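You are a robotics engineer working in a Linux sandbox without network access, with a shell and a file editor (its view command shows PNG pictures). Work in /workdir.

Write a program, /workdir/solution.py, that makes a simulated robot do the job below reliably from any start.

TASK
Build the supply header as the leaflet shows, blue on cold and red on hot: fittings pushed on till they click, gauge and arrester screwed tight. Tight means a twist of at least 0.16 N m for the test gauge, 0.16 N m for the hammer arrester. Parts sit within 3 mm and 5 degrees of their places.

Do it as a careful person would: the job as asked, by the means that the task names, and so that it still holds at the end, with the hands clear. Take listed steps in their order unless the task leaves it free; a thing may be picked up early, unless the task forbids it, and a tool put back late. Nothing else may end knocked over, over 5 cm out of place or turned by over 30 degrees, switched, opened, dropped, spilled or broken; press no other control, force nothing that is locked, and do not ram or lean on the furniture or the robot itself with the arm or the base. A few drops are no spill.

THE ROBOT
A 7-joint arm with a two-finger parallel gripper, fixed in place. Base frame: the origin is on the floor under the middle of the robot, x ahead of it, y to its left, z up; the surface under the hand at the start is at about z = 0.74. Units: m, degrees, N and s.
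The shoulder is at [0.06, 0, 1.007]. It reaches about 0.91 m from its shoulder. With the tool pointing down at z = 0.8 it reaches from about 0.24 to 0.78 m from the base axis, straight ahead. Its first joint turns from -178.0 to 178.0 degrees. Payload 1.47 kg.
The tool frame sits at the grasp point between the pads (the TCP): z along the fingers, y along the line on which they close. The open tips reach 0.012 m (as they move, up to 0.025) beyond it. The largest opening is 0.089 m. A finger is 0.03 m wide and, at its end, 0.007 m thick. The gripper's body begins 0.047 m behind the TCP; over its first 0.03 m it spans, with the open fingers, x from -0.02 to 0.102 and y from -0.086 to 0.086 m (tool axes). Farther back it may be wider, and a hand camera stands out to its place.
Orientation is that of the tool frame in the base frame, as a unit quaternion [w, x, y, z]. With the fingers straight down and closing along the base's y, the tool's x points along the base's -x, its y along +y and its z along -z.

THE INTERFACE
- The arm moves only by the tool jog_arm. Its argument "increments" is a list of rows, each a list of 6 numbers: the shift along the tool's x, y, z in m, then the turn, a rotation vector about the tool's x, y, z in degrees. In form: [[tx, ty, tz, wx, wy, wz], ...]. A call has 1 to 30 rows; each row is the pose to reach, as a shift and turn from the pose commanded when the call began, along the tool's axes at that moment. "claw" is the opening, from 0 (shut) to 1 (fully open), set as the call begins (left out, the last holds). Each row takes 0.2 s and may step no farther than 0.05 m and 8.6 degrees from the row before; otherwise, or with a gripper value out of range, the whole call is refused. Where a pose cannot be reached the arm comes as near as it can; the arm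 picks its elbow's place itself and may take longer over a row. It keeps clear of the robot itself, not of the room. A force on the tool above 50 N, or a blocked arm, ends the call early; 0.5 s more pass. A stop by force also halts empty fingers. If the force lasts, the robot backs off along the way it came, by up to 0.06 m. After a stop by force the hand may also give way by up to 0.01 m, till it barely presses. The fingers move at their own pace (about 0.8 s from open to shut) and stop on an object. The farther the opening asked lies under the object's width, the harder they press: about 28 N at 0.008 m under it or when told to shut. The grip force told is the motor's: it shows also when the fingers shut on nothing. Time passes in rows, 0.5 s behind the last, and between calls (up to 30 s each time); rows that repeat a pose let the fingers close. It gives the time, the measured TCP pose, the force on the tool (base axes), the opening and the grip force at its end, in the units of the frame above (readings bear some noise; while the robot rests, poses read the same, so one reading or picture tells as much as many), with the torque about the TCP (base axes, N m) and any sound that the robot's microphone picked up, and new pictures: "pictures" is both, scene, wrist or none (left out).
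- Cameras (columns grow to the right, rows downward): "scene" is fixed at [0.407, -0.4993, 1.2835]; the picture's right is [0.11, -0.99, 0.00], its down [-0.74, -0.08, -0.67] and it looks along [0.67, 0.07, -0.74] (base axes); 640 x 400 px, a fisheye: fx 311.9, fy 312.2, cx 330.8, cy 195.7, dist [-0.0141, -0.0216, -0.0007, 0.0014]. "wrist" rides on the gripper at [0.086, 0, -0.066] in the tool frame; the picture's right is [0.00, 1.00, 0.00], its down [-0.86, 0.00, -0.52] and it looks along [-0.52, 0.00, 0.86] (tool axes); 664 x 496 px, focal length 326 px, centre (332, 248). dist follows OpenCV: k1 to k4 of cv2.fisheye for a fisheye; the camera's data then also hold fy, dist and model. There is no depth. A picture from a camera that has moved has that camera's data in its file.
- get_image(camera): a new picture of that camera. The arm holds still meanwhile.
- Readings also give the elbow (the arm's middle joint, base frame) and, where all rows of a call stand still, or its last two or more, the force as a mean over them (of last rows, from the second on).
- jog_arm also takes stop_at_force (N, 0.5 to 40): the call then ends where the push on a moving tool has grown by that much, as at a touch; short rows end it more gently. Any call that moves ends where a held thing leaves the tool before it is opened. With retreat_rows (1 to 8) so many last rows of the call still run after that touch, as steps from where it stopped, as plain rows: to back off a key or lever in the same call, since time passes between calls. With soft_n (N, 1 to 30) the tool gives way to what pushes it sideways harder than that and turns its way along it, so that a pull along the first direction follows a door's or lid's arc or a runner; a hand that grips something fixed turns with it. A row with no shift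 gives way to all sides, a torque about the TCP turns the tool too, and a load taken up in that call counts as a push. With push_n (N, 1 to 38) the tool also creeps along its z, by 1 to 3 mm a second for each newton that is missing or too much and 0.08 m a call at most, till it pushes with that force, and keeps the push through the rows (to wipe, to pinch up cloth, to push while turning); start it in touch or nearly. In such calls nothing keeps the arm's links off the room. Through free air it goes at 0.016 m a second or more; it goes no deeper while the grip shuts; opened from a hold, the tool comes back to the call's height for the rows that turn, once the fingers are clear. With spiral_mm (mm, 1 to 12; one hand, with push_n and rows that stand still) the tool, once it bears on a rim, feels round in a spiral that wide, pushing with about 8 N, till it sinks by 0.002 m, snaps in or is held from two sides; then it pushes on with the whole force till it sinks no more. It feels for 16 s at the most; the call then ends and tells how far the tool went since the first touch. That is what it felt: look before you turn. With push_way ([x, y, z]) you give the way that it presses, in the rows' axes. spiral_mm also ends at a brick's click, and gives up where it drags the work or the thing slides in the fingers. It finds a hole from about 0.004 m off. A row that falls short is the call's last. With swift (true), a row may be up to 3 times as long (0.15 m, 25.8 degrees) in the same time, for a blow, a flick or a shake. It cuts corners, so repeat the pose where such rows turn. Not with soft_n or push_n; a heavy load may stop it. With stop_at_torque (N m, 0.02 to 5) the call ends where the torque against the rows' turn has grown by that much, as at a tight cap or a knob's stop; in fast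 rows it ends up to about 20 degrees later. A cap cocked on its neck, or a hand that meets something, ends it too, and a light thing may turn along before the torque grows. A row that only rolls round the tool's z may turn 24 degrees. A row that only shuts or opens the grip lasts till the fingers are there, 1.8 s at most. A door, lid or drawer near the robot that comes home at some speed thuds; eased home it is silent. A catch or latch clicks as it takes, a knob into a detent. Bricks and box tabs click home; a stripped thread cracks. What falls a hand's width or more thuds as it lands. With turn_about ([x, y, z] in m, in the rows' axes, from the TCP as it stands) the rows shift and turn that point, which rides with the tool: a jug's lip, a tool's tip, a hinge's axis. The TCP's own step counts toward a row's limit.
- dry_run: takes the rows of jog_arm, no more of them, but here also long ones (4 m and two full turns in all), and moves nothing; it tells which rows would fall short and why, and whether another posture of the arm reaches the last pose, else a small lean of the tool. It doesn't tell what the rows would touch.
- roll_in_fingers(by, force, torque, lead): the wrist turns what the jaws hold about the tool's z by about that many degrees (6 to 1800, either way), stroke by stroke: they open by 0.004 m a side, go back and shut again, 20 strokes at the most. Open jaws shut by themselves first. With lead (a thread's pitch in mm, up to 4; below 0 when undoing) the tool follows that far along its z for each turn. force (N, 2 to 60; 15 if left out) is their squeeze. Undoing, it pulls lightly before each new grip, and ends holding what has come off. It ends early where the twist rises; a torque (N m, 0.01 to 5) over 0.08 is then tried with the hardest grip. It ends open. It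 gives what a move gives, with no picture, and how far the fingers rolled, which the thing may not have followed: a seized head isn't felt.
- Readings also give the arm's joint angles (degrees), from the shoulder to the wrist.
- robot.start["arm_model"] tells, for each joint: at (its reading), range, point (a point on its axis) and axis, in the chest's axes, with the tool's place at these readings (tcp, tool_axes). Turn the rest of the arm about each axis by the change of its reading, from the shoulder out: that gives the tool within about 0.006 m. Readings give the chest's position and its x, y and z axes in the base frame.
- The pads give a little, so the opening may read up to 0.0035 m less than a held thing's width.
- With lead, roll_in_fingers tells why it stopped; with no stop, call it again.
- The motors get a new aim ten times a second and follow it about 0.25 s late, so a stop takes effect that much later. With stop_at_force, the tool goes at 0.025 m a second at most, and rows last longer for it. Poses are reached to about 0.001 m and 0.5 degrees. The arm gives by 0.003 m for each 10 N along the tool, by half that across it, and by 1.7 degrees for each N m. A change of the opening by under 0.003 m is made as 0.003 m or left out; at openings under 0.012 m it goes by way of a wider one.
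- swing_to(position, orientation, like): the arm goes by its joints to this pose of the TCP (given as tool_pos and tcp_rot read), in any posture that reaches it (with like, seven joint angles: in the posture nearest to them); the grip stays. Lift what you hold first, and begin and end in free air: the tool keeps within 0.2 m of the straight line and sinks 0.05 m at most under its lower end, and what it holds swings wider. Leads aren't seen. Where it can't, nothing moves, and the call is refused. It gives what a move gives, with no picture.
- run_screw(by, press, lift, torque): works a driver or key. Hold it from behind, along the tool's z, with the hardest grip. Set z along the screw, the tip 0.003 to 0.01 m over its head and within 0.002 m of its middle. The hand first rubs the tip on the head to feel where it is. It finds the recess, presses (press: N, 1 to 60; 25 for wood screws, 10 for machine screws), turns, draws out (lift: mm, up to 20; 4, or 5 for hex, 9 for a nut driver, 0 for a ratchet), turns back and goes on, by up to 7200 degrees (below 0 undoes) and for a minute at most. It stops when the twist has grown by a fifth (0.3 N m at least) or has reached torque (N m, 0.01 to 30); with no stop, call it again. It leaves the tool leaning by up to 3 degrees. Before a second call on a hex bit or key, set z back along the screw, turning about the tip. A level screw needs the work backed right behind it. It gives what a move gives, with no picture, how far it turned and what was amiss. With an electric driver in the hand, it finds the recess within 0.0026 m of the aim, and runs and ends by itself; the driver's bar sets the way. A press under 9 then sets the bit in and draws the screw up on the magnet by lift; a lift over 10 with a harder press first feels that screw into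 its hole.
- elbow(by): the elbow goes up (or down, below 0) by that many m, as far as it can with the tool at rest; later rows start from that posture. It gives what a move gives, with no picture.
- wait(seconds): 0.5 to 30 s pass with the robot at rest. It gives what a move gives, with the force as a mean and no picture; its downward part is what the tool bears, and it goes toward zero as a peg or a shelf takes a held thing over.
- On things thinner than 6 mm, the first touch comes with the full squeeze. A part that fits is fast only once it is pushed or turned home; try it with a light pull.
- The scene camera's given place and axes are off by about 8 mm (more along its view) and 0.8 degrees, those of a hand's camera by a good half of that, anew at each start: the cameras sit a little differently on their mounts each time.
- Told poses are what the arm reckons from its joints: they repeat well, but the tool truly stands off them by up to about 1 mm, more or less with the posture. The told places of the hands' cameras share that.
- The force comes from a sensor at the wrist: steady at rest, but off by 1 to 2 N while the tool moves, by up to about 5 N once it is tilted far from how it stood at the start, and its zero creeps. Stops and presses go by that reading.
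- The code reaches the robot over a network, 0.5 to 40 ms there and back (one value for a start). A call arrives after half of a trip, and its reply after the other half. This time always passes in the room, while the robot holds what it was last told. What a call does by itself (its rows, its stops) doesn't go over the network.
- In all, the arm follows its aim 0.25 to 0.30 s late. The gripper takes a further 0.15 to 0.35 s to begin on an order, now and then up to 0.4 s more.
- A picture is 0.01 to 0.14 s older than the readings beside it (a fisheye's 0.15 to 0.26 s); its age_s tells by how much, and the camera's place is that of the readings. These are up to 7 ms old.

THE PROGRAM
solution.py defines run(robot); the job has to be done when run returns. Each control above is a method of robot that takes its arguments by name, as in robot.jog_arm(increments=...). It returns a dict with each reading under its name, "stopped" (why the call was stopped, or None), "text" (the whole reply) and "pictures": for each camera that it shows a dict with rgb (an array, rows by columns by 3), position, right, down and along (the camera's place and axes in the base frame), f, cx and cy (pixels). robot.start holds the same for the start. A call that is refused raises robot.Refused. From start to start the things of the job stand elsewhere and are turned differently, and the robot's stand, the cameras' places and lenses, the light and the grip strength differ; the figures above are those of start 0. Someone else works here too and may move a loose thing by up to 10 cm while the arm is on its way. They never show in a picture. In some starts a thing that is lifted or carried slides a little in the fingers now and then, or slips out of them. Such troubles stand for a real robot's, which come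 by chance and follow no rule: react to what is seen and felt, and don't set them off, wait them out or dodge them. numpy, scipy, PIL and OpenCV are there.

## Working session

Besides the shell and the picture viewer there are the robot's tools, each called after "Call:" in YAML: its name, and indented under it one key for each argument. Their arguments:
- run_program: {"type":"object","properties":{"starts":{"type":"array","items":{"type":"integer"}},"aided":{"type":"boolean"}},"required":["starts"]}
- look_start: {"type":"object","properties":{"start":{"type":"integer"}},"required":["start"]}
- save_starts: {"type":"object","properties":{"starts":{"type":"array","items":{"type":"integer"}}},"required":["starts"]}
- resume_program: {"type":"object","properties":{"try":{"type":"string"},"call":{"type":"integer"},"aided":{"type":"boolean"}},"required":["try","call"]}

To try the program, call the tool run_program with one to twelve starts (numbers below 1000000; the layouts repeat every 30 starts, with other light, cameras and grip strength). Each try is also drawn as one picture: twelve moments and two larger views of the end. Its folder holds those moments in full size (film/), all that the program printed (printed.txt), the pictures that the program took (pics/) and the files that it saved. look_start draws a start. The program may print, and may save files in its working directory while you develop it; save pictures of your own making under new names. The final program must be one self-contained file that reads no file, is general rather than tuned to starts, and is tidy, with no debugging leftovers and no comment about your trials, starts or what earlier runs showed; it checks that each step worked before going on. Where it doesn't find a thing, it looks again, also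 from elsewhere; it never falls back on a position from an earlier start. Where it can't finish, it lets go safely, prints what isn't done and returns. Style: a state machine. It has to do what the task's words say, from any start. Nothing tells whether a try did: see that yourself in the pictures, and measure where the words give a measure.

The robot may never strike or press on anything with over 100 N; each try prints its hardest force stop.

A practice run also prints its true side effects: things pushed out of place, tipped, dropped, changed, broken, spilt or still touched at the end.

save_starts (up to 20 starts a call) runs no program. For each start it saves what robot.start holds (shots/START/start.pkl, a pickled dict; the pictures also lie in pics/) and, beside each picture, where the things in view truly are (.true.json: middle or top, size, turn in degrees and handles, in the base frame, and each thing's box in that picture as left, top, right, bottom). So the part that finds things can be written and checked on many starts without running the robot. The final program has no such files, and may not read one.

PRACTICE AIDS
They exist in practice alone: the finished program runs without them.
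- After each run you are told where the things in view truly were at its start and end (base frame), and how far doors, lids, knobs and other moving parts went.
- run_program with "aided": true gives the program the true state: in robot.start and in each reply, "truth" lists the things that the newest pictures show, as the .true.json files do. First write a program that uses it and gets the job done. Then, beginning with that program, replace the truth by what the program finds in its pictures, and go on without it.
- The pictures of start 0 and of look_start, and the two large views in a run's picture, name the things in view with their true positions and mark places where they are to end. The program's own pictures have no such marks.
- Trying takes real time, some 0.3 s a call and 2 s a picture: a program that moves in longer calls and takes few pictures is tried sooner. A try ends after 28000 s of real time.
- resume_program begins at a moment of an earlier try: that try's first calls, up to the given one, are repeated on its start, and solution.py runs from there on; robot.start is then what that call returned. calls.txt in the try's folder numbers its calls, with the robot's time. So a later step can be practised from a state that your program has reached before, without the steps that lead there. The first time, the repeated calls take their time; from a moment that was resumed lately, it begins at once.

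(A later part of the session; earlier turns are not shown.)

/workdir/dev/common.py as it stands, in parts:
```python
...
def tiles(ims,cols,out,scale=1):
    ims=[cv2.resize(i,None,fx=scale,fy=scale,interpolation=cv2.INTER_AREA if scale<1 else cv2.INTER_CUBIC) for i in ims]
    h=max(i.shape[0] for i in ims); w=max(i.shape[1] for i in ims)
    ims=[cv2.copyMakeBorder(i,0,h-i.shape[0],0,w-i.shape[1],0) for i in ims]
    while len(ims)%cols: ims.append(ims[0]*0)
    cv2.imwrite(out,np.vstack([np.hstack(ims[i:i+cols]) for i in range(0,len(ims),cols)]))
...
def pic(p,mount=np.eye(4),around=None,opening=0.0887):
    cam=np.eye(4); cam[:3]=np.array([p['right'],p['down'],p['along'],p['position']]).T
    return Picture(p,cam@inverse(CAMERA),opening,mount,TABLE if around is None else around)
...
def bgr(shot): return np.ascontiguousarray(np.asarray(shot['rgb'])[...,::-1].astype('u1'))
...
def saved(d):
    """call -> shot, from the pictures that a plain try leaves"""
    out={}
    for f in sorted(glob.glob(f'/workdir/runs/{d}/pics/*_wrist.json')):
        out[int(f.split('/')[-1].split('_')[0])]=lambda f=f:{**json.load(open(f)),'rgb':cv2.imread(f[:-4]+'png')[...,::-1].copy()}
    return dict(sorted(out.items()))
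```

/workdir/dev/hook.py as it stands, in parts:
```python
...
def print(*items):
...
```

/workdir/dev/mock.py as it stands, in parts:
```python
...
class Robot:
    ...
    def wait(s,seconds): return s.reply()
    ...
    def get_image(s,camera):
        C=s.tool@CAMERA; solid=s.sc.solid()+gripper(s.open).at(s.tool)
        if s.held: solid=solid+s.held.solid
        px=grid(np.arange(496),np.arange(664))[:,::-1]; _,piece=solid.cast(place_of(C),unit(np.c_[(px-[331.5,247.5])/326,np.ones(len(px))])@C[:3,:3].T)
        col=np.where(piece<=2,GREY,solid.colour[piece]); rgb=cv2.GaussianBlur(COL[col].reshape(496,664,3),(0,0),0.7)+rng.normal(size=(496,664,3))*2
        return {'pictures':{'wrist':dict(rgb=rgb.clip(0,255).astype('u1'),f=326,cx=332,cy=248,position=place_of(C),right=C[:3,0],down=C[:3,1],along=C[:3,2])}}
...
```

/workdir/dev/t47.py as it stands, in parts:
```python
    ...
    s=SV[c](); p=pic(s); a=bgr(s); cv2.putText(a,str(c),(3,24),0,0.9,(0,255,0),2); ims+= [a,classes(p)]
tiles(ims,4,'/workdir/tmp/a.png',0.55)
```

Call:
run_program:
  starts: [120,121,122,123,124,125,126,127,128,129]

```text
start 120: the program ran to its end; ended at 2075 s after 1141 calls; force stops 1, the hardest at 50 N; side effects: none; picture: runs/039_start120/film.png
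truly, at the start (base frame, m): blue shut-off valve middle [0.736, -0.012, 0.751], turned 30.0 degrees; blue pipe tail middle [0.7, 0.24, 0.785], turned -90.0 degrees; brass end cap middle [0.42, 0.005, 0.754], turned -61.0 degrees; blue shut-off valve middle [0.677, 0.35, 0.751], turned -73.0 degrees; blue pipe tail middle [0.7, 0.19, 0.785], turned -90.0 degrees; brass end cap middle [0.499, 0.188, 0.754], turned -77.0 degrees; brass end cap middle [0.538, 0.355, 0.754], turned 24.0 degrees; test gauge middle [0.722, -0.093, 0.764], turned -108.0 degrees; red shut-off valve middle [0.744, -0.211, 0.751], turned -104.0 degrees; red pipe tail middle [0.7, -0.46, 0.785], turned -90.0 degrees; brass end cap middle [0.413, -0.105, 0.754], turned -75.0 degrees; red shut-off valve middle [0.594, -0.412, 0.751], turned 21.0 degrees; red pipe tail middle [0.7, -0.41, 0.785], turned -90.0 degrees; brass end cap middle [0.648, -0.524, 0.754], turned 95.0 degrees; brass end cap middle [0.747, -0.294, 0.754], turned 60.0 degrees; hammer arrester middle [0.411, -0.504, 0.754], turned 40.0 degrees
truly, at the end (base frame, m): blue shut-off valve middle [0.643, 0.005, 0.833], turned -90.0 degrees; blue pipe tail middle [0.65, -0.07, 0.884], turned -111.0 degrees; brass end cap middle [0.65, 0.005, 0.918], turned -57.0 degrees; blue shut-off valve middle [0.643, -0.07, 0.833], turned -90.0 degrees; blue pipe tail middle [0.65, 0.005, 0.884], turned -104.0 degrees; brass end cap middle [0.65, -0.07, 0.918], turned -94.0 degrees; brass end cap middle [0.57, -0.15, 0.918], turned -1.0 degrees; test gauge middle [0.65, -0.23, 0.826], turned -110.0 degrees; red shut-off valve middle [0.563, -0.15, 0.833], turned -89.0 degrees; red pipe tail middle [0.57, -0.15, 0.884], turned -63.0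 degrees; brass end cap middle [0.57, -0.075, 0.816], turned -68.0 degrees; red shut-off valve middle [0.563, -0.225, 0.833], turned -89.0 degrees; red pipe tail middle [0.57, -0.225, 0.884], turned -87.0 degrees; brass end cap middle [0.57, -0.225, 0.918], turned 114.0 degrees; brass end cap middle [0.65, -0.145, 0.816], turned 19.0 degrees; hammer arrester middle [0.57, 0.01, 0.853], turned 158.0 degrees
found 16 parts
1: the hammer arrester is on
2: the test gauge is on
3: the end cap is on
4: the end cap is on
the part has left the fingers
stopped in row 14: the held thing left the tool; the commanded pose is now the measured one
5: the blue valve is on
stopped in row 2: the force on the tool changed by as much as was asked; the commanded pose now lies on the row's line, as far along as the tool got
stopped in row 3: the force on the tool passed its limit at 50 N (the readings are from after the stop); the commanded pose is now the measured one
6: the blue valve is on
7: the red valve is on
stopped in row 15: the held thing left the tool; the commanded pose is now the measured one
8: the red valve is on
9: the blue tail is on
10: the blue tail is on
11: the red tail is on
12: the red tail is on
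13: the end cap is on
14: the end cap is on
15: the end cap is on
16: the end cap is on
the header is built

start 121: the program ran to its end; ended at 2085 s after 1195 calls; force stops 0; side effects: none; picture: runs/039_start121/film.png
truly, at the start (base frame, m): blue shut-off valve middle [0.513, 0.326, 0.751], turned -92.0 degrees; blue pipe tail middle [0.7, 0.49, 0.785], turned -90.0 degrees; brass end cap middle [0.465, 0.123, 0.754], turned -153.0 degrees; blue shut-off valve middle [0.464, 0.259, 0.751], turned -65.0 degrees; blue pipe tail middle [0.7, 0.44, 0.785], turned -90.0 degrees; brass end cap middle [0.568, 0.435, 0.754], turned -45.0 degrees; brass end cap middle [0.583, 0.522, 0.754], turned 175.0 degrees; test gauge middle [0.647, 0.443, 0.764], turned 18.0 degrees; red shut-off valve middle [0.554, -0.059, 0.751], turned 63.0 degrees; red pipe tail middle [0.7, -0.21, 0.785], turned -90.0 degrees; brass end cap middle [0.709, -0.042, 0.754], turned -154.0 degrees; red shut-off valve middle [0.42, -0.054, 0.751], turned 166.0 degrees; red pipe tail middle [0.7, -0.16, 0.785], turned -90.0 degrees; brass end cap middle [0.597, -0.196, 0.754], turned 47.0 degrees; brass end cap middle [0.452, -0.178, 0.754], turned -147.0 degrees; hammer arrester middle [0.796, -0.099, 0.754], turned 27.0 degrees
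truly, at the end (base frame, m): blue shut-off valve middle [0.643, 0.255, 0.833], turned -90.0 degrees; blue pipe tail middle [0.65, 0.18, 0.884], turned -105.0 degrees; brass end cap middle [0.57, 0.175, 0.816], turned -101.0 degrees; blue shut-off valve middle [0.643, 0.18, 0.833], turned -89.0 degrees; blue pipe tail middle [0.65, 0.255, 0.884], turned -93.0 degrees; brass end cap middle [0.65, 0.255, 0.918], turned -46.0 degrees; brass end cap middle [0.65, 0.18, 0.918], turned 170.0 degrees; test gauge middle [0.65, 0.02, 0.826], turned 16.0 degrees; red shut-off valve middle [0.563, 0.025, 0.833], turned -90.0 degrees; red pipe tail middle [0.57, 0.1, 0.884], turned -75.0 degrees; brass end cap middle [0.65, 0.105, 0.816], turned -112.0 degrees; red shut-off valve middle [0.563, 0.1, 0.833], turned -90.0 degrees; red pipe tail middle [0.57, 0.025, 0.884], turned -88.0 degrees; brass end cap middle [0.57, 0.025, 0.918], turned 61.0 degrees; brass end cap middle [0.57, 0.1, 0.918], turned -123.0 degrees; hammer arrester middle [0.57, 0.26, 0.853], turned 176.0 degrees
found 16 parts
1: the hammer arrester is on
2: the test gauge is on
3: the end cap is on
4: the end cap is on
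the part has left the fingers
stopped in row 1: the held thing left the tool; the commanded pose is now the measured one
5: the blue valve is on
6: the blue valve is on
the part has left the fingers
the red valve is not as it was
the part has left the fingers
7: the red valve is on
8: the red valve is on
9: the blue tail is on
10: the blue tail is on
11: the red tail is on
12: the red tail is on
13: the end cap is on
the jaws didn't close squarely on the end cap
14: the end cap is on
15: the end cap is on
16: the end cap is on
the header is built

start 122: the program ran to its end; ended at 2140 s after 1182 calls; force stops 0; side effects: none; picture: runs/039_start122/film.png
truly, at the start (base frame, m): blue shut-off valve middle [0.772, 0.162, 0.751], turned -114.0 degrees; blue pipe tail middle [0.7, 0.34, 0.785], turned -90.0 degrees; brass end cap middle [0.753, 0.076, 0.754], turned -155.0 degrees; blue shut-off valve middle [0.776, 0.405, 0.751], turned -115.0 degrees; blue pipe tail middle [0.7, 0.29, 0.785], turned -90.0 degrees; brass end cap middle [0.531, 0.377, 0.754], turned 1.0 degrees; brass end cap middle [0.647, 0.199, 0.754], turned 108.0 degrees; test gauge middle [0.536, 0.457, 0.764], turned 12.0 degrees; red shut-off valve middle [0.622, -0.327, 0.751], turned 144.0 degrees; red pipe tail middle [0.7, -0.36, 0.785], turned -90.0 degrees; brass end cap middle [0.404, 0.015, 0.754], turned -147.0 degrees; red shut-off valve middle [0.542, -0.225, 0.751], turned 113.0 degrees; red pipe tail middle [0.7, -0.31, 0.785], turned -90.0 degrees; brass end cap middle [0.619, -0.245, 0.754], turned 137.0 degrees; brass end cap middle [0.753, -0.089, 0.754], turned -176.0 degrees; hammer arrester middle [0.641, -0.436, 0.754], turned -161.0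 degrees
truly, at the end (base frame, m): blue shut-off valve middle [0.643, 0.105, 0.833], turned -89.0 degrees; blue pipe tail middle [0.65, 0.03, 0.884], turned -108.0 degrees; brass end cap middle [0.65, 0.03, 0.918], turned -179.0 degrees; blue shut-off valve middle [0.643, 0.03, 0.833], turned -90.0 degrees; blue pipe tail middle [0.65, 0.105, 0.884], turned -104.0 degrees; brass end cap middle [0.57, -0.05, 0.918], turned -31.0 degrees; brass end cap middle [0.65, 0.105, 0.918], turned 94.0 degrees; test gauge middle [0.65, -0.13, 0.826], turned -8.0 degrees; red shut-off valve middle [0.563, -0.05, 0.833], turned -88.0 degrees; red pipe tail middle [0.57, -0.05, 0.884], turned -59.0 degrees; brass end cap middle [0.57, 0.025, 0.816], turned -152.0 degrees; red shut-off valve middle [0.563, -0.125, 0.833], turned -88.0 degrees; red pipe tail middle [0.57, -0.125, 0.884], turned -81.0 degrees; brass end cap middle [0.57, -0.125, 0.918], turned 144.0 degrees; brass end cap middle [0.65, -0.045, 0.816], turned -152.0 degrees; hammer arrester middle [0.57, 0.11, 0.853], turned -110.0 degrees
found 16 parts
the part has left the fingers
the part has left the fingers
1: the hammer arrester is on
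2: the test gauge is on
3: the end cap is on
4: the end cap is on
5: the blue valve is on
the blue valve is not as it was
stopped in row 23: the held thing left the tool; the commanded pose is now the measured one
6: the blue valve is on
the part has left the fingers
7: the red valve is on
8: the red valve is on
9: the blue tail is on
10: the blue tail is on
11: the red tail is on
12: the red tail is on
the jaws didn't close squarely on the end cap
13: the end cap is on
14: the end cap is on
15: the end cap is on
16: the end cap is on
the header is built

start 123: the program ran to its end; ended at 1494 s after 805 calls; force stops 0; side effects: none; picture: runs/039_start123/film.png
truly, at the start (base frame, m): blue shut-off valve middle [0.489, 0.39, 0.751], turned 0.0 degrees; blue pipe tail middle [0.7, 0.44, 0.785], turned -90.0 degrees; brass end cap middle [0.718, 0.111, 0.754], turned -11.0 degrees; blue shut-off valve middle [0.596, 0.492, 0.751], turned 90.0 degrees; blue pipe tail middle [0.7, 0.39, 0.785], turned -90.0 degrees; brass end cap middle [0.779, 0.12, 0.754], turned -13.0 degrees; brass end cap middle [0.77, 0.308, 0.754], turned -118.0 degrees; test gauge middle [0.731, 0.192, 0.764], turned 136.0 degrees; red shut-off valve middle [0.515, -0.308, 0.751], turned -156.0 degrees; red pipe tail middle [0.7, -0.26, 0.785], turned -90.0 degrees; brass end cap middle [0.468, -0.139, 0.754], turned -95.0 degrees; red shut-off valve middle [0.737, 0.044, 0.751], turned 57.0 degrees; red pipe tail middle [0.7, -0.21, 0.785], turned -90.0 degrees; brass end cap middle [0.776, -0.322, 0.754], turned -159.0 degrees; brass end cap middle [0.62, -0.329, 0.754], turned -159.0 degrees; hammer arrester middle [0.48, -0.211, 0.754], turned -90.0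 degrees
truly, at the end (base frame, m): blue shut-off valve middle [0.643, 0.205, 0.833], turned -91.0 degrees; blue pipe tail middle [0.65, 0.13, 0.884], turned -105.0 degrees; brass end cap middle [0.65, 0.205, 0.918], turned -1.0 degrees; blue shut-off valve middle [0.643, 0.13, 0.833], turned -91.0 degrees; blue pipe tail middle [0.65, 0.205, 0.884], turned -111.0 degrees; brass end cap middle [0.65, 0.055, 0.816], turned -15.0 degrees; brass end cap middle [0.57, 0.125, 0.816], turned -126.0 degrees; test gauge middle [0.65, -0.03, 0.826], turned 125.0 degrees; red shut-off valve middle [0.563, 0.05, 0.833], turned -90.0 degrees; red pipe tail middle [0.57, 0.05, 0.884], turned -68.0 degrees; brass end cap middle [0.65, 0.13, 0.918], turned -68.0 degrees; red shut-off valve middle [0.563, -0.025, 0.833], turned -90.0 degrees; red pipe tail middle [0.57, -0.025, 0.884], turned -85.0 degrees; brass end cap middle [0.57, 0.05, 0.918], turned -130.0 degrees; brass end cap middle [0.57, -0.025, 0.918], turned -142.0 degrees; hammer arrester middle [0.57, 0.21, 0.853], turned -43.0 degrees
found 16 parts
1: the hammer arrester is on
2: the test gauge is on
3: the end cap is on
4: the end cap is on
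5: the blue valve is on
6: the blue valve is on
7: the red valve is on
8: the red valve is on
9: the blue tail is on
10: the blue tail is on
11: the red tail is on
12: the red tail is on
13: the end cap is on
14: the end cap is on
15: the end cap is on
16: the end cap is on
the header is built

start 124: the program ran to its end; ended at 1646 s after 911 calls; force stops 0; side effects: none; picture: runs/039_start124/film.png
truly, at the start (base frame, m): blue shut-off valve middle [0.567, 0.385, 0.751], turned -116.0 degrees; blue pipe tail middle [0.75, 0.54, 0.785], turned -90.0 degrees; brass end cap middle [0.814, 0.304, 0.754], turned 173.0 degrees; blue shut-off valve middle [0.46, 0.467, 0.751], turned -153.0 degrees; blue pipe tail middle [0.75, 0.49, 0.785], turned -90.0 degrees; brass end cap middle [0.559, 0.219, 0.754], turned -179.0 degrees; brass end cap middle [0.611, 0.493, 0.754], turned -39.0 degrees; test gauge middle [0.676, 0.476, 0.764], turned -108.0 degrees; red shut-off valve middle [0.764, 0.011, 0.751], turned 116.0 degrees; red pipe tail middle [0.75, -0.16, 0.785], turned -90.0 degrees; brass end cap middle [0.681, -0.243, 0.754], turned 124.0 degrees; red shut-off valve middle [0.529, 0.02, 0.751], turned 101.0 degrees; red pipe tail middle [0.75, -0.11, 0.785], turned -90.0 degrees; brass end cap middle [0.611, -0.016, 0.754], turned -60.0 degrees; brass end cap middle [0.619, -0.112, 0.754], turned 101.0 degrees; hammer arrester middle [0.839, 0.235, 0.754], turned 106.0 degrees
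truly, at the end (base frame, m): blue shut-off valve middle [0.693, 0.305, 0.833], turned -90.0 degrees; blue pipe tail middle [0.7, 0.23, 0.884], turned -103.0 degrees; brass end cap middle [0.62, 0.225, 0.816], turned -149.0 degrees; blue shut-off valve middle [0.693, 0.23, 0.833], turned -90.0 degrees; blue pipe tail middle [0.7, 0.305, 0.884], turned -99.0 degrees; brass end cap middle [0.7, 0.155, 0.816], turned -172.0 degrees; brass end cap middle [0.7, 0.305, 0.918], turned -44.0 degrees; test gauge middle [0.7, 0.07, 0.826], turned -121.0 degrees; red shut-off valve middle [0.613, 0.15, 0.833], turned -90.0 degrees; red pipe tail middle [0.62, 0.15, 0.884], turned -63.0 degrees; brass end cap middle [0.62, 0.15, 0.918], turned 157.0 degrees; red shut-off valve middle [0.613, 0.075, 0.833], turned -88.0 degrees; red pipe tail middle [0.62, 0.075, 0.884], turned -118.0 degrees; brass end cap middle [0.7, 0.23, 0.918], turned -46.0 degrees; brass end cap middle [0.62, 0.075, 0.918], turned 113.0 degrees; hammer arrester middle [0.62, 0.31, 0.853], turned 14.0 degrees
found 16 parts
1: the hammer arrester is on
2: the test gauge is on
3: the end cap is on
4: the end cap is on
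5: the blue valve is on
6: the blue valve is on
7: the red valve is on
8: the red valve is on
9: the blue tail is on
10: the blue tail is on
11: the red tail is on
12: the red tail is on
13: the end cap is on
14: the end cap is on
15: the end cap is on
16: the end cap is on
the header is built

start 125: the program ran to its end; ended at 1762 s after 1017 calls; force stops 0; side effects: none; picture: runs/039_start125/film.png
truly, at the start (base frame, m): blue shut-off valve middle [0.53, 0.426, 0.751], turned 88.0 degrees; blue pipe tail middle [0.7, 0.49, 0.785], turned -90.0 degrees; brass end cap middle [0.848, 0.353, 0.754], turned 32.0 degrees; blue shut-off valve middle [0.559, 0.353, 0.751], turned -74.0 degrees; blue pipe tail middle [0.7, 0.44, 0.785], turned -90.0 degrees; brass end cap middle [0.469, 0.187, 0.754], turned -180.0 degrees; brass end cap middle [0.58, 0.538, 0.754], turned 93.0 degrees; test gauge middle [0.471, 0.552, 0.764], turned 96.0 degrees; red shut-off valve middle [0.721, 0.17, 0.751], turned 163.0 degrees; red pipe tail middle [0.7, -0.21, 0.785], turned -90.0 degrees; brass end cap middle [0.541, -0.051, 0.754], turned 9.0 degrees; red shut-off valve middle [0.862, -0.183, 0.751], turned 102.0 degrees; red pipe tail middle [0.7, -0.16, 0.785], turned -90.0 degrees; brass end cap middle [0.703, -0.333, 0.754], turned 152.0 degrees; brass end cap middle [0.543, -0.127, 0.754], turned 135.0 degrees; hammer arrester middle [0.44, 0.096, 0.754], turned 84.0 degrees
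truly, at the end (base frame, m): blue shut-off valve middle [0.643, 0.18, 0.833], turned -90.0 degrees; blue pipe tail middle [0.65, 0.18, 0.884], turned -119.0 degrees; brass end cap middle [0.65, 0.255, 0.918], turned -51.0 degrees; blue shut-off valve middle [0.643, 0.255, 0.833], turned -90.0 degrees; blue pipe tail middle [0.65, 0.255, 0.884], turned -90.0 degrees; brass end cap middle [0.57, 0.175, 0.816], turned 141.0 degrees; brass end cap middle [0.57, 0.1, 0.918], turned 69.0 degrees; test gauge middle [0.65, 0.02, 0.826], turned 69.0 degrees; red shut-off valve middle [0.563, 0.025, 0.833], turned -90.0 degrees; red pipe tail middle [0.57, 0.1, 0.884], turned -73.0 degrees; brass end cap middle [0.65, 0.105, 0.816], turned 50.0 degrees; red shut-off valve middle [0.563, 0.1, 0.833], turned -90.0 degrees; red pipe tail middle [0.57, 0.025, 0.884], turned -89.0 degrees; brass end cap middle [0.57, 0.025, 0.918], turned -179.0 degrees; brass end cap middle [0.65, 0.18, 0.918], turned 171.0 degrees; hammer arrester middle [0.57, 0.26, 0.853], turned -121.0 degrees
found 16 parts
1: the hammer arrester is on
2: the test gauge is on
3: the end cap is on
the end cap didn't go on
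4: the end cap is on
the arm has touched something
5: the blue valve is on
6: the blue valve is on
7: the red valve is on
8: the red valve is on
9: the blue tail is on
10: the blue tail is on
11: the red tail is on
12: the red tail is on
13: the end cap is on
14: the end cap is on
15: the end cap is on
16: the end cap is on
the header is built

start 126: the program ran to its end; ended at 1525 s after 836 calls; force stops 0; side effects: none; picture: runs/039_start126/film.png
truly, at the start (base frame, m): blue shut-off valve middle [0.686, 0.36, 0.751], turned 3.0 degrees; blue pipe tail middle [0.7, 0.24, 0.785], turned -90.0 degrees; brass end cap middle [0.362, 0.16, 0.754], turned 116.0 degrees; blue shut-off valve middle [0.758, 0.105, 0.751], turned 66.0 degrees; blue pipe tail middle [0.7, 0.19, 0.785], turned -90.0 degrees; brass end cap middle [0.796, -0.025, 0.754], turned -167.0 degrees; brass end cap middle [0.453, 0.035, 0.754], turned -70.0 degrees; test gauge middle [0.608, 0.163, 0.764], turned 20.0 degrees; red shut-off valve middle [0.376, -0.213, 0.751], turned 134.0 degrees; red pipe tail middle [0.7, -0.46, 0.785], turned -90.0 degrees; brass end cap middle [0.649, -0.396, 0.754], turned -132.0 degrees; red shut-off valve middle [0.469, -0.063, 0.751], turned 33.0 degrees; red pipe tail middle [0.7, -0.41, 0.785], turned -90.0 degrees; brass end cap middle [0.569, -0.351, 0.754], turned -65.0 degrees; brass end cap middle [0.572, -0.486, 0.754], turned 140.0 degrees; hammer arrester middle [0.512, -0.424, 0.754], turned -171.0 degrees
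truly, at the end (base frame, m): blue shut-off valve middle [0.643, -0.07, 0.833], turned -90.0 degrees; blue pipe tail middle [0.65, -0.07, 0.884], turned -108.0 degrees; brass end cap middle [0.65, 0.005, 0.918], turned 89.0 degrees; blue shut-off valve middle [0.643, 0.005, 0.833], turned -91.0 degrees; blue pipe tail middle [0.65, 0.005, 0.884], turned -92.0 degrees; brass end cap middle [0.65, -0.145, 0.816], turned 178.0 degrees; brass end cap middle [0.57, -0.075, 0.816], turned -93.0 degrees; test gauge middle [0.65, -0.23, 0.826], turned 31.0 degrees; red shut-off valve middle [0.563, -0.225, 0.833], turned -89.0 degrees; red pipe tail middle [0.57, -0.15, 0.884], turned -73.0 degrees; brass end cap middle [0.57, -0.225, 0.918], turned -138.0 degrees; red shut-off valve middle [0.563, -0.15, 0.833], turned -90.0 degrees; red pipe tail middle [0.57, -0.225, 0.884], turned -79.0 degrees; brass end cap middle [0.65, -0.07, 0.918], turned -45.0 degrees; brass end cap middle [0.57, -0.15, 0.918], turned 162.0 degrees; hammer arrester middle [0.57, 0.01, 0.853], turned -172.0 degrees
found 16 parts
1: the hammer arrester is on
2: the test gauge is on
3: the end cap is on
4: the end cap is on
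5: the blue valve is on
6: the blue valve is on
7: the red valve is on
8: the red valve is on
9: the blue tail is on
10: the blue tail is on
11: the red tail is on
12: the red tail is on
13: the end cap is on
14: the end cap is on
15: the end cap is on
16: the end cap is on
the header is built

start 127: the program ran to its end; ended at 1601 s after 858 calls; force stops 0; side effects: none; picture: runs/039_start127/film.png
truly, at the start (base frame, m): blue shut-off valve middle [0.719, 0.028, 0.752], turned 175.0 degrees; blue pipe tail middle [0.7, 0.34, 0.785], turned -90.0 degrees; brass end cap middle [0.461, -0.009, 0.754], turned -129.0 degrees; blue shut-off valve middle [0.831, 0.356, 0.751], turned 143.0 degrees; blue pipe tail middle [0.7, 0.29, 0.785], turned -90.0 degrees; brass end cap middle [0.617, 0.231, 0.754], turned -44.0 degrees; brass end cap middle [0.561, 0.304, 0.754], turned 15.0 degrees; test gauge middle [0.509, 0.067, 0.764], turned 42.0 degrees; red shut-off valve middle [0.502, -0.301, 0.751], turned -21.0 degrees; red pipe tail middle [0.7, -0.36, 0.785], turned -90.0 degrees; brass end cap middle [0.744, -0.064, 0.754], turned -169.0 degrees; red shut-off valve middle [0.607, -0.399, 0.751], turned 77.0 degrees; red pipe tail middle [0.7, -0.31, 0.785], turned -90.0 degrees; brass end cap middle [0.812, -0.209, 0.754], turned 34.0 degrees; brass end cap middle [0.617, -0.249, 0.754], turned 43.0 degrees; hammer arrester middle [0.563, -0.278, 0.754], turned -2.0 degrees
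truly, at the end (base frame, m): blue shut-off valve middle [0.643, 0.105, 0.833], turned -91.0 degrees; blue pipe tail middle [0.65, 0.03, 0.884], turned -117.0 degrees; brass end cap middle [0.57, 0.025, 0.816], turned -78.0 degrees; blue shut-off valve middle [0.643, 0.03, 0.833], turned -89.0 degrees; blue pipe tail middle [0.65, 0.105, 0.884], turned -100.0 degrees; brass end cap middle [0.65, 0.105, 0.918], turned -51.0 degrees; brass end cap middle [0.57, -0.05, 0.918], turned -12.0 degrees; test gauge middle [0.65, -0.13, 0.826], turned 74.0 degrees; red shut-off valve middle [0.563, -0.125, 0.833], turned -89.0 degrees; red pipe tail middle [0.57, -0.05, 0.884], turned -60.0 degrees; brass end cap middle [0.65, -0.045, 0.816], turned -143.0 degrees; red shut-off valve middle [0.563, -0.05, 0.833], turned -90.0 degrees; red pipe tail middle [0.57, -0.125, 0.884], turned -69.0 degrees; brass end cap middle [0.57, -0.125, 0.918], turned 33.0 degrees; brass end cap middle [0.65, 0.03, 0.918], turned 66.0 degrees; hammer arrester middle [0.57, 0.11, 0.853], turned -173.0 degrees
found 16 parts
1: the hammer arrester is on
2: the test gauge is on
3: the end cap is on
4: the end cap is on
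stopped in row 2: the held thing left the tool; the commanded pose is now the measured one
5: the blue valve is on
6: the blue valve is on
7: the red valve is on
8: the red valve is on
9: the blue tail is on
10: the blue tail is on
11: the red tail is on
12: the red tail is on
13: the end cap is on
14: the end cap is on
15: the end cap is on
16: the end cap is on
the header is built

start 128: the program ran to its end; ended at 1090 s after 692 calls; force stops 0; side effects: mf gauge on the floor; picture: runs/039_start128/film.png
truly, at the start (base frame, m): blue shut-off valve middle [0.485, 0.153, 0.751], turned 144.0 degrees; blue pipe tail middle [0.7, 0.44, 0.785], turned -90.0 degrees; brass end cap middle [0.641, 0.294, 0.754], turned -105.0 degrees; blue shut-off valve middle [0.78, 0.33, 0.751], turned -38.0 degrees; blue pipe tail middle [0.7, 0.39, 0.785], turned -90.0 degrees; brass end cap middle [0.569, 0.357, 0.754], turned -81.0 degrees; brass end cap middle [0.649, 0.544, 0.754], turned 158.0 degrees; test gauge middle [0.473, 0.285, 0.764], turned -53.0 degrees; red shut-off valve middle [0.762, 0.146, 0.751], turned -71.0 degrees; red pipe tail middle [0.7, -0.26, 0.785], turned -90.0 degrees; brass end cap middle [0.79, -0.162, 0.754], turned 46.0 degrees; red shut-off valve middle [0.596, -0.146, 0.751], turned 143.0 degrees; red pipe tail middle [0.7, -0.21, 0.785], turned -90.0 degrees; brass end cap middle [0.428, -0.053, 0.754], turned 37.0 degrees; brass end cap middle [0.716, -0.372, 0.754], turned -5.0 degrees; hammer arrester middle [0.803, -0.269, 0.754], turned -3.0 degrees
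truly, at the end (base frame, m): blue shut-off valve middle [0.485, 0.153, 0.751], turned 144.0 degrees; blue pipe tail middle [0.7, 0.44, 0.785], turned -90.0 degrees; brass end cap middle [0.641, 0.294, 0.754], turned -105.0 degrees; blue shut-off valve middle [0.78, 0.33, 0.751], turned -38.0 degrees; blue pipe tail middle [0.7, 0.39, 0.785], turned -90.0 degrees; brass end cap middle [0.569, 0.357, 0.754], turned -81.0 degrees; brass end cap middle [0.649, 0.544, 0.754], turned 158.0 degrees; red shut-off valve middle [0.762, 0.146, 0.751], turned -71.0 degrees; red pipe tail middle [0.7, -0.26, 0.785], turned -90.0 degrees; brass end cap middle [0.79, -0.162, 0.754], turned 46.0 degrees; red shut-off valve middle [0.596, -0.146, 0.751], turned 143.0 degrees; red pipe tail middle [0.7, -0.21, 0.785], turned -90.0 degrees; brass end cap middle [0.428, -0.053, 0.754], turned 37.0 degrees; brass end cap middle [0.716, -0.372, 0.754], turned -5.0 degrees; hammer arrester middle [0.57, 0.21, 0.853], turned -172.0 degrees
found 16 parts
1: the hammer arrester is on
the test gauge or a part near it has been moved
no test gauge is within reach
no test gauge is within reach
no test gauge is within reach
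no test gauge is within reach
not mounted: test gauge, end cap, end cap, blue valve, blue valve, red valve, red valve, blue tail, blue tail, red tail, red tail, end cap, end cap, end cap, end cap

start 129: the program ran to its end; ended at 1822 s after 1033 calls; force stops 0; side effects: none; picture: runs/039_start129/film.png
truly, at the start (base frame, m): blue shut-off valve middle [0.738, -0.009, 0.751], turned -135.0 degrees; blue pipe tail middle [0.7, 0.34, 0.785], turned -90.0 degrees; brass end cap middle [0.533, 0.347, 0.754], turned 49.0 degrees; blue shut-off valve middle [0.398, 0.082, 0.751], turned -103.0 degrees; blue pipe tail middle [0.7, 0.29, 0.785], turned -90.0 degrees; brass end cap middle [0.448, 0.381, 0.754], turned 66.0 degrees; brass end cap middle [0.765, 0.146, 0.754], turned 157.0 degrees; test gauge middle [0.638, 0.407, 0.764], turned 78.0 degrees; red shut-off valve middle [0.485, -0.006, 0.751], turned 97.0 degrees; red pipe tail middle [0.7, -0.36, 0.785], turned -90.0 degrees; brass end cap middle [0.655, -0.204, 0.754], turned -136.0 degrees; red shut-off valve middle [0.752, -0.156, 0.751], turned 54.0 degrees; red pipe tail middle [0.7, -0.31, 0.785], turned -90.0 degrees; brass end cap middle [0.486, -0.243, 0.754], turned 62.0 degrees; brass end cap middle [0.59, -0.276, 0.754], turned 109.0 degrees; hammer arrester middle [0.595, -0.42, 0.754], turned -9.0 degrees
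truly, at the end (base frame, m): blue shut-off valve middle [0.643, 0.105, 0.833], turned -91.0 degrees; blue pipe tail middle [0.65, 0.03, 0.884], turned -110.0 degrees; brass end cap middle [0.65, 0.105, 0.918], turned 32.0 degrees; blue shut-off valve middle [0.643, 0.03, 0.833], turned -90.0 degrees; blue pipe tail middle [0.65, 0.105, 0.884], turned -99.0 degrees; brass end cap middle [0.57, -0.05, 0.918], turned 33.0 degrees; brass end cap middle [0.57, 0.025, 0.816], turned 140.0 degrees; test gauge middle [0.65, -0.13, 0.826], turned 51.0 degrees; red shut-off valve middle [0.563, -0.125, 0.833], turned -89.0 degrees; red pipe tail middle [0.57, -0.05, 0.884], turned -68.0 degrees; brass end cap middle [0.65, -0.045, 0.816], turned 6.0 degrees; red shut-off valve middle [0.563, -0.05, 0.833], turned -90.0 degrees; red pipe tail middle [0.57, -0.125, 0.884], turned -78.0 degrees; brass end cap middle [0.57, -0.125, 0.918], turned 81.0 degrees; brass end cap middle [0.65, 0.03, 0.918], turned 138.0 degrees; hammer arrester middle [0.57, 0.11, 0.853], turned -163.0 degrees
found 16 parts
1: the hammer arrester is on
2: the test gauge is on
the part has left the fingers
the jaws didn't close squarely on the end cap
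3: the end cap is on
4: the end cap is on
5: the blue valve is on
6: the blue valve is on
7: the red valve is on
8: the red valve is on
9: the blue tail is on
10: the blue tail is on
11: the red tail is on
12: the red tail is on
13: the end cap is on
14: the end cap is on
15: the end cap is on
16: the end cap is on
the header is built
```

```bash
cd /workdir; cat > dev/t53.py <<'EOF'
# t53.py run : get_image call number -> picture number
import sys,glob
d='/workdir/runs/'+sys.argv[1]
calls=[l.split() for l in open(d+'/calls.txt')]
g=[(int(c[0]),c[1]) for c in calls if c[3]=='get_image']
p=sorted(int(f.split('/')[-1].split('_')[0]) for f in glob.glob(d+'/pics/*_wrist.json'))[1:]
a,b=map(int,sys.argv[2:4])
print(' '.join(f'{c}:{n}' for (c,t),n in zip(g,p) if a<=c<=b))
print([(int(c[0]),c[3]) for c in calls if c[3] not in('jog_arm','get_image') and a<=int(c[0])<=b])
EOF
python dev/t53.py 039_start128 0 330
```

```text
5:6 9:11 13:16 17:20 21:25 25:30 31:37 35:42 39:47 43:52 49:60 60:74 71:87 82:100 95:115 107:129 128:154 132:158 136:163 140:167 144:171 150:178 154:182 158:186 162:190 168:197 172:201 178:208 182:212 186:216 190:221 196:227 200:231 204:235 208:239 214:246 218:250 222:254 226:258 232:265 236:269 240:273 244:277 250:284 256:290 260:295 264:299 268:303 272:307 278:314 282:318 286:322 290:326 296:332 300:337 304:341 308:345 312:349 318:355 322:360 326:364 330:368
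[(1, 'swing_to'), (27, 'swing_to'), (112, 'roll_in_fingers'), (113, 'roll_in_fingers'), (146, 'swing_to'), (164, 'swing_to'), (174, 'swing_to'), (192, 'swing_to'), (210, 'swing_to'), (228, 'swing_to'), (246, 'swing_to'), (252, 'swing_to'), (274, 'swing_to'), (292, 'swing_to'), (314, 'swing_to')]
```

View /workdir/runs/039_start128/film.png

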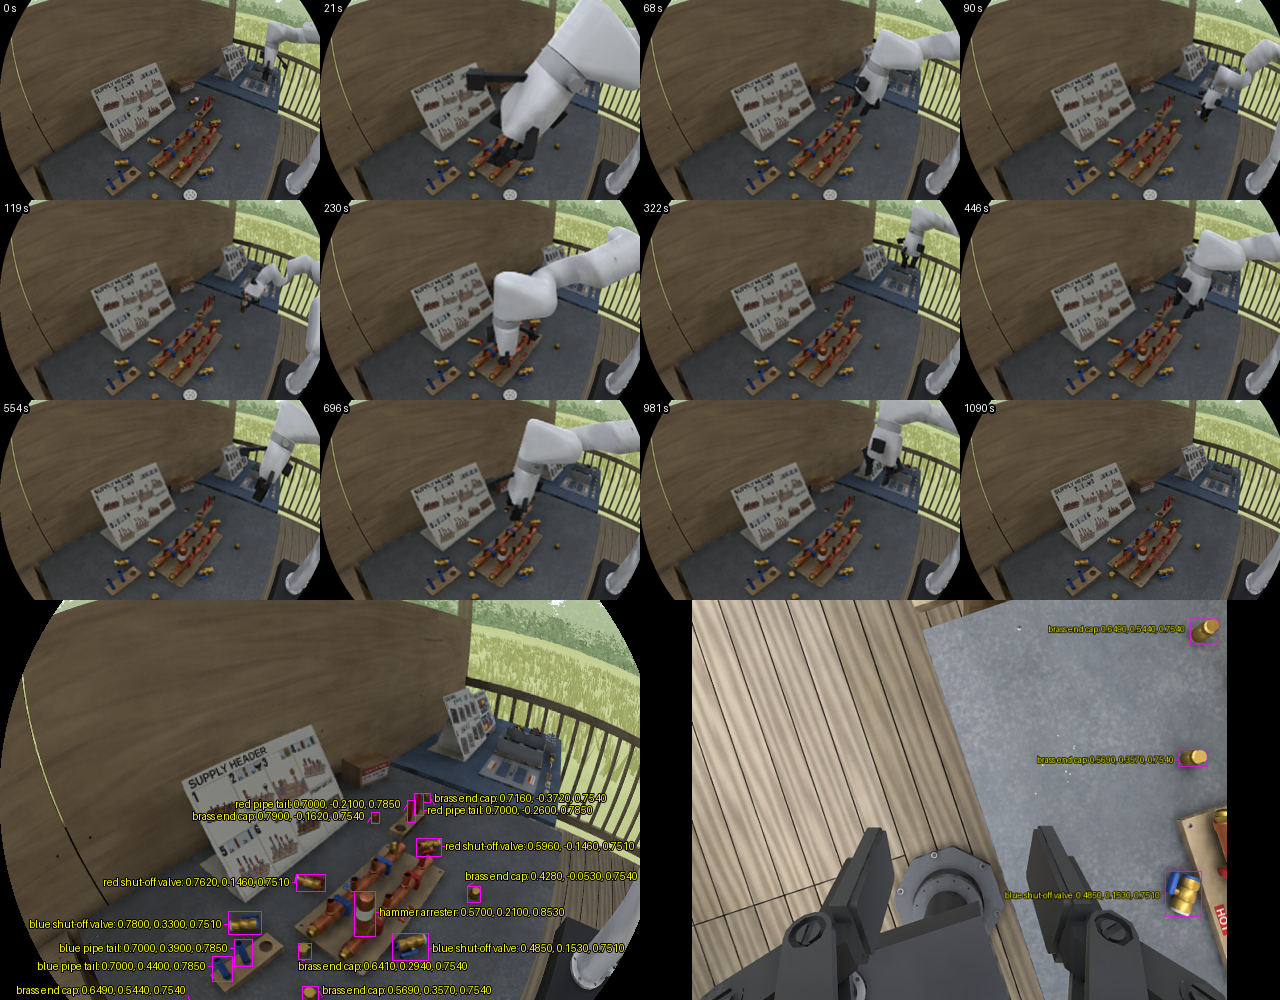

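```bash
cd /workdir/dev; export OMP_NUM_THREADS=1 OPENBLAS_NUM_THREADS=1; sed -n 105,152p ../runs/039_start128/calls.txt | awk '{printf "%s:%s:%s ", $1,$2,substr($4,1,4)}'; echo; cat > t54.py <<'EOF'
# t54.py run cols scale pics... : plain pictures
from common import *
SV=saved(sys.argv[1]); ims=[]
for c in map(int,sys.argv[4:]):
    s=SV[c](); a=bgr(s); cv2.putText(a,str(c),(3,24),0,0.9,(0,255,0),2); ims.append(a); print(c,s['position'],s['along'])
tiles(ims,int(sys.argv[2]),'/workdir/tmp/a.png',float(sys.argv[3]))
EOF
python t54.py 039_start128 3 0.7 129 154 158 163 167 171
```

```text
105:158.9:jog_ 106:159.7:jog_ 107:159.7:get_ 108:160.8:jog_ 109:161.5:jog_ 110:163.6:jog_ 111:166.2:jog_ 112:229.8:roll 113:274.3:roll 114:275.0:jog_ 115:276.2:jog_ 116:277.7:jog_ 117:278.5:jog_ 118:279.2:jog_ 119:280.0:jog_ 120:282.5:jog_ 121:285.4:jog_ 122:286.6:jog_ 123:288.5:jog_ 124:289.5:jog_ 125:290.2:jog_ 126:290.9:jog_ 127:292.5:jog_ 128:292.5:get_ 129:298.5:jog_ 130:299.2:jog_ 131:300.0:jog_ 132:300.0:get_ 133:303.4:jog_ 134:304.2:jog_ 135:304.9:jog_ 136:304.9:get_ 137:308.8:jog_ 138:309.5:jog_ 139:310.2:jog_ 140:310.2:get_ 141:313.7:jog_ 142:314.4:jog_ 143:315.2:jog_ 144:315.2:get_ 145:319.1:jog_ 146:321.8:swin 147:323.4:jog_ 148:324.1:jog_ 149:325.0:jog_ 150:325.0:get_ 151:327.2:jog_ 152:328.0:jog_ 
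129 [0.6532, 0.2333, 0.9683] [-0.5037, -0.1348, -0.8534]
154 [0.544, 0.3335, 0.9172] [-0.4332, -0.2845, -0.8553]
158 [0.2754, 0.2803, 1.0317] [0.6403, -0.0117, -0.7681]
163 [0.4198, 0.3942, 1.0715] [0.1375, -0.4092, -0.902]
167 [0.5621, 0.2402, 1.0776] [-0.3579, 0.1259, -0.9252]
171 [0.439, 0.1027, 1.0394] [0.0668, 0.6144, -0.7862]
```

View /workdir/tmp/a.png

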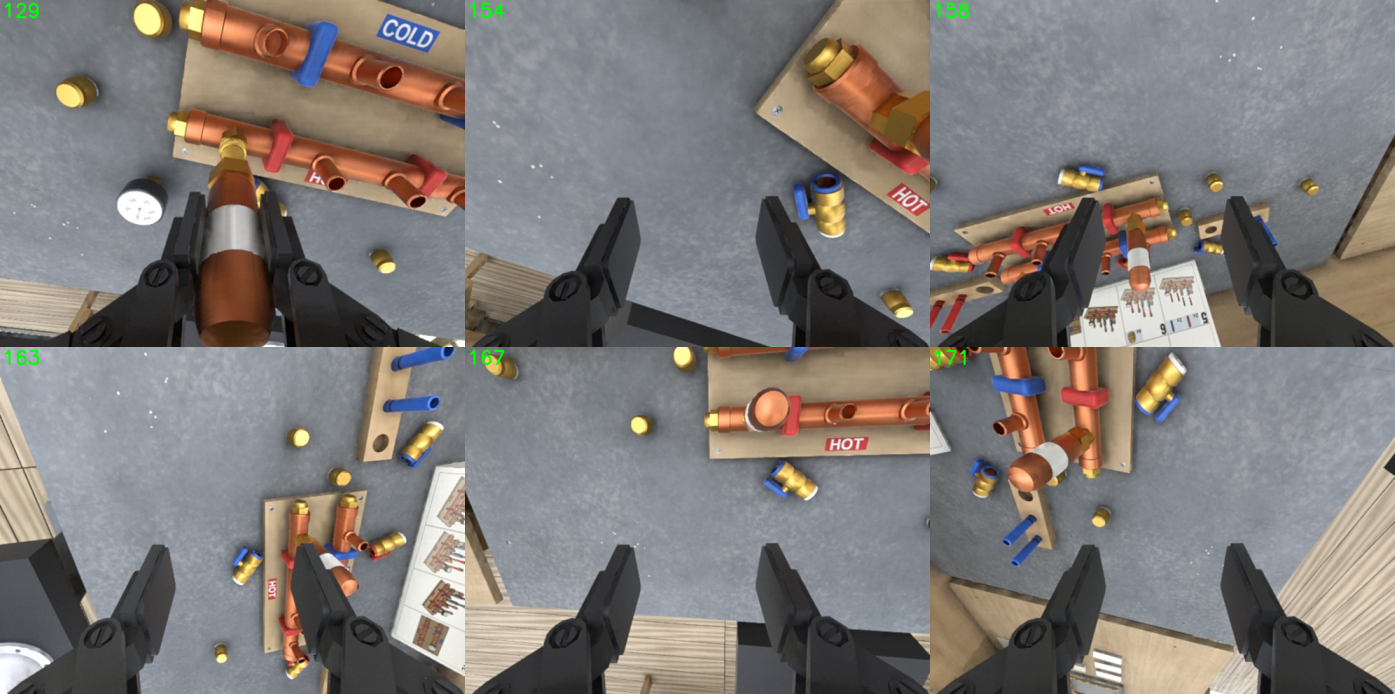

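```bash
cd /workdir
cat > solution.py <<'EOF'
def run(robot):
    print(robot.start["t"], robot.start["tool_pos"], robot.start["joint angles"], robot.start["wrist_force"], robot.start.get("heard"))
    for _ in range(6):
        for camera in ("scene", "wrist"):
            reply = robot.get_image(camera=camera)
            print(camera, [(t.get("middle"), t.get("turn")) for t in reply.get("truth", []) if "gauge" in str(t)][:1])
        reply = robot.wait(seconds=0.5)
        print(reply["t"], reply.get("heard"))
EOF
```

```text
(no output)
```

Call:
resume_program:
  try: "039_start128"
  call: 123
  aided: true

```text
start 128: the program ran to its end; ended at 295 s after 18 calls; force stops 0; side effects: none; picture: runs/040_start128/film.png
truly, at the start (base frame, m): blue shut-off valve middle [0.485, 0.153, 0.751], turned 144.0 degrees; blue pipe tail middle [0.7, 0.44, 0.785], turned -90.0 degrees; brass end cap middle [0.641, 0.294, 0.754], turned -105.0 degrees; blue shut-off valve middle [0.78, 0.33, 0.751], turned -38.0 degrees; blue pipe tail middle [0.7, 0.39, 0.785], turned -90.0 degrees; brass end cap middle [0.569, 0.357, 0.754], turned -81.0 degrees; brass end cap middle [0.649, 0.544, 0.754], turned 158.0 degrees; test gauge middle [0.473, 0.285, 0.764], turned -53.0 degrees; red shut-off valve middle [0.762, 0.146, 0.751], turned -71.0 degrees; red pipe tail middle [0.7, -0.26, 0.785], turned -90.0 degrees; brass end cap middle [0.79, -0.162, 0.754], turned 46.0 degrees; red shut-off valve middle [0.596, -0.146, 0.751], turned 143.0 degrees; red pipe tail middle [0.7, -0.21, 0.785], turned -90.0 degrees; brass end cap middle [0.428, -0.053, 0.754], turned 37.0 degrees; brass end cap middle [0.716, -0.372, 0.754], turned -5.0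 degrees; hammer arrester middle [0.803, -0.269, 0.754], turned -3.0 degrees
truly, at the end (base frame, m): blue shut-off valve middle [0.485, 0.153, 0.751], turned 144.0 degrees; blue pipe tail middle [0.7, 0.44, 0.785], turned -90.0 degrees; brass end cap middle [0.641, 0.294, 0.754], turned -105.0 degrees; blue shut-off valve middle [0.78, 0.33, 0.751], turned -38.0 degrees; blue pipe tail middle [0.7, 0.39, 0.785], turned -90.0 degrees; brass end cap middle [0.569, 0.357, 0.754], turned -81.0 degrees; brass end cap middle [0.649, 0.544, 0.754], turned 158.0 degrees; test gauge middle [0.473, 0.285, 0.764], turned -53.0 degrees; red shut-off valve middle [0.762, 0.146, 0.751], turned -71.0 degrees; brass end cap middle [0.79, -0.162, 0.754], turned 46.0 degrees; brass end cap middle [0.428, -0.053, 0.754], turned 37.0 degrees; hammer arrester middle [0.57, 0.21, 0.853], turned -172.0 degrees
288.5 [0.4717, 0.2862, 0.8919] [18.4, 11.3, 17.2, 116.5, -4.2, 52.8, 5.1] [0.3, -0.3, 0.6] None
scene [(None, None)]
wrist [(None, None)]
289.6 None
scene [(None, None)]
wrist [(None, None)]
290.7 None
scene [(None, None)]
wrist [(None, None)]
291.8 None
scene [(None, None)]
wrist [(None, None)]
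292.9 None
scene [(None, None)]
wrist [(None, None)]
294.0 None
scene [(None, None)]
wrist [(None, None)]
295.1 None
```

```bash
cd /workdir; cat > solution.py <<'EOF'
def run(robot):
    print(robot.start["t"], robot.start["tool_pos"], robot.start["opening"], robot.start["joint angles"], robot.start["wrist_force"], robot.start.get("heard"))
    for _ in range(5):
        for camera in ("scene", "wrist"):
            reply = robot.get_image(camera=camera)
            print(camera, [str(t)[:160] for t in reply.get("truth", []) if "gauge" in str(t)][:1])
        reply = robot.wait(seconds=0.5)
        print(reply["t"], reply.get("heard"))
EOF
```

```text
(no output)
```

Call:
resume_program:
  try: "039_start128"
  call: 124
  aided: true

```text
start 128: the program ran to its end; ended at 295 s after 15 calls; force stops 0; side effects: mf gauge on the floor; picture: runs/041_start128/film.png
truly, at the start (base frame, m): blue shut-off valve middle [0.485, 0.153, 0.751], turned 144.0 degrees; blue pipe tail middle [0.7, 0.44, 0.785], turned -90.0 degrees; brass end cap middle [0.641, 0.294, 0.754], turned -105.0 degrees; blue shut-off valve middle [0.78, 0.33, 0.751], turned -38.0 degrees; blue pipe tail middle [0.7, 0.39, 0.785], turned -90.0 degrees; brass end cap middle [0.569, 0.357, 0.754], turned -81.0 degrees; brass end cap middle [0.649, 0.544, 0.754], turned 158.0 degrees; test gauge middle [0.473, 0.285, 0.764], turned -53.0 degrees; red shut-off valve middle [0.762, 0.146, 0.751], turned -71.0 degrees; red pipe tail middle [0.7, -0.26, 0.785], turned -90.0 degrees; brass end cap middle [0.79, -0.162, 0.754], turned 46.0 degrees; red shut-off valve middle [0.596, -0.146, 0.751], turned 143.0 degrees; red pipe tail middle [0.7, -0.21, 0.785], turned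 -90.0 degrees; brass end cap middle [0.428, -0.053, 0.754], turned 37.0 degrees; brass end cap middle [0.716, -0.372, 0.754], turned -5.0 degrees; hammer arrester middle [0.803, -0.269, 0.754], turned -3.0 degrees
truly, at the end (base frame, m): blue shut-off valve middle [0.485, 0.153, 0.751], turned 144.0 degrees; blue pipe tail middle [0.7, 0.44, 0.785], turned -90.0 degrees; brass end cap middle [0.641, 0.294, 0.754], turned -105.0 degrees; blue shut-off valve middle [0.78, 0.33, 0.751], turned -38.0 degrees; blue pipe tail middle [0.7, 0.39, 0.785], turned -90.0 degrees; brass end cap middle [0.569, 0.357, 0.754], turned -81.0 degrees; brass end cap middle [0.649, 0.544, 0.754], turned 158.0 degrees; red shut-off valve middle [0.762, 0.146, 0.751], turned -71.0 degrees; red pipe tail middle [0.7, -0.26, 0.785], turned -90.0 degrees; brass end cap middle [0.79, -0.162, 0.754], turned 46.0 degrees; brass end cap middle [0.428, -0.053, 0.754], turned 37.0 degrees; brass end cap middle [0.716, -0.372, 0.754], turned -5.0 degrees; hammer arrester middle [0.57, 0.21, 0.853], turned -172.0 degrees
289.5 [0.4723, 0.2863, 0.8538] 0.0 [18.8, 14.8, 16.7, 118.8, -5.7, 47.1, 6.2] [0.5, -0.1, 0.5] None
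scene ["{'name': 'test gauge', 'centre': [0.484, 0.255, 0.775], 'size': [0.05, 0.05, 0.048], 'yaw': 85.0, 'tilt': 162, 'foot_top_z': [0.743, 0.806]}"]
wrist ["{'name': 'test gauge', 'centre': [0.497, 0.238, 0.783], 'size': [0.05, 0.05, 0.048], 'yaw': 77.0, 'tilt': 150, 'foot_top_z': [0.747, 0.82]}"]
290.6 None
scene ["{'name': 'test gauge', 'centre': [0.25, 0.082, 0.765], 'size': [0.05, 0.05, 0.048], 'yaw': 26.0, 'tilt': 93, 'foot_top_z': [0.729, 0.801]}"]
wrist ["{'name': 'test gauge', 'centre': [0.242, 0.077, 0.765], 'size': [0.05, 0.05, 0.048], 'yaw': 27.0, 'tilt': 93, 'foot_top_z': [0.73, 0.801]}"]
291.6 thud, thud, thud, thud
scene []
wrist []
292.8 thud
scene []
wrist []
293.9 None
scene []
wrist []
295.0 None
```

```bash
cd /workdir; cp tmp/solution_final_c.py solution.py; python dev/t53.py 039_start120 250 800; python dev/t53.py 039_start125 150 480
```

```text
250:288 266:305 270:309 274:313 278:317 284:324 288:328 292:332 298:338 305:346 317:358 329:371 344:386 348:390 352:395 356:399 362:405 366:409 370:413 374:417 379:423 391:435 403:448 407:452 411:456 415:460 421:466 425:470 429:474 433:479 439:485 450:496 464:511 475:522 486:533 500:548 508:556 522:570 536:585 559:609 563:613 567:617 571:621 576:626 580:630 583:633 587:637 592:643 603:654 615:666 624:675 637:689 648:700 659:711 674:726 681:734 692:745 703:756 715:768 728:782 740:794 750:804 765:819 772:826 784:839 788:843 792:847 796:851
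[(259, 'wait'), (262, 'swing_to'), (280, 'swing_to'), (294, 'swing_to'), (300, 'swing_to'), (337, 'wait'), (340, 'swing_to'), (358, 'swing_to'), (399, 'swing_to'), (417, 'swing_to'), (459, 'swing_to'), (503, 'swing_to'), (531, 'swing_to'), (547, 'wait'), (552, 'wait'), (555, 'swing_to'), (573, 'swing_to'), (632, 'swing_to'), (723, 'swing_to'), (780, 'wait'), (798, 'swing_to')]
151:180 163:193 183:215 195:228 217:251 229:264 244:280 254:290 258:294 262:299 266:303 272:309 276:313 280:317 284:322 289:327 300:338 322:362 334:374 346:386 359:400 373:415 377:419 381:423 385:427 391:433 395:437 399:442 403:446 409:452 421:464 433:477 448:492 455:499 466:511 478:523
[(168, 'roll_in_fingers'), (169, 'roll_in_fingers'), (237, 'wait'), (268, 'swing_to'), (366, 'wait'), (369, 'swing_to'), (387, 'swing_to')]
```

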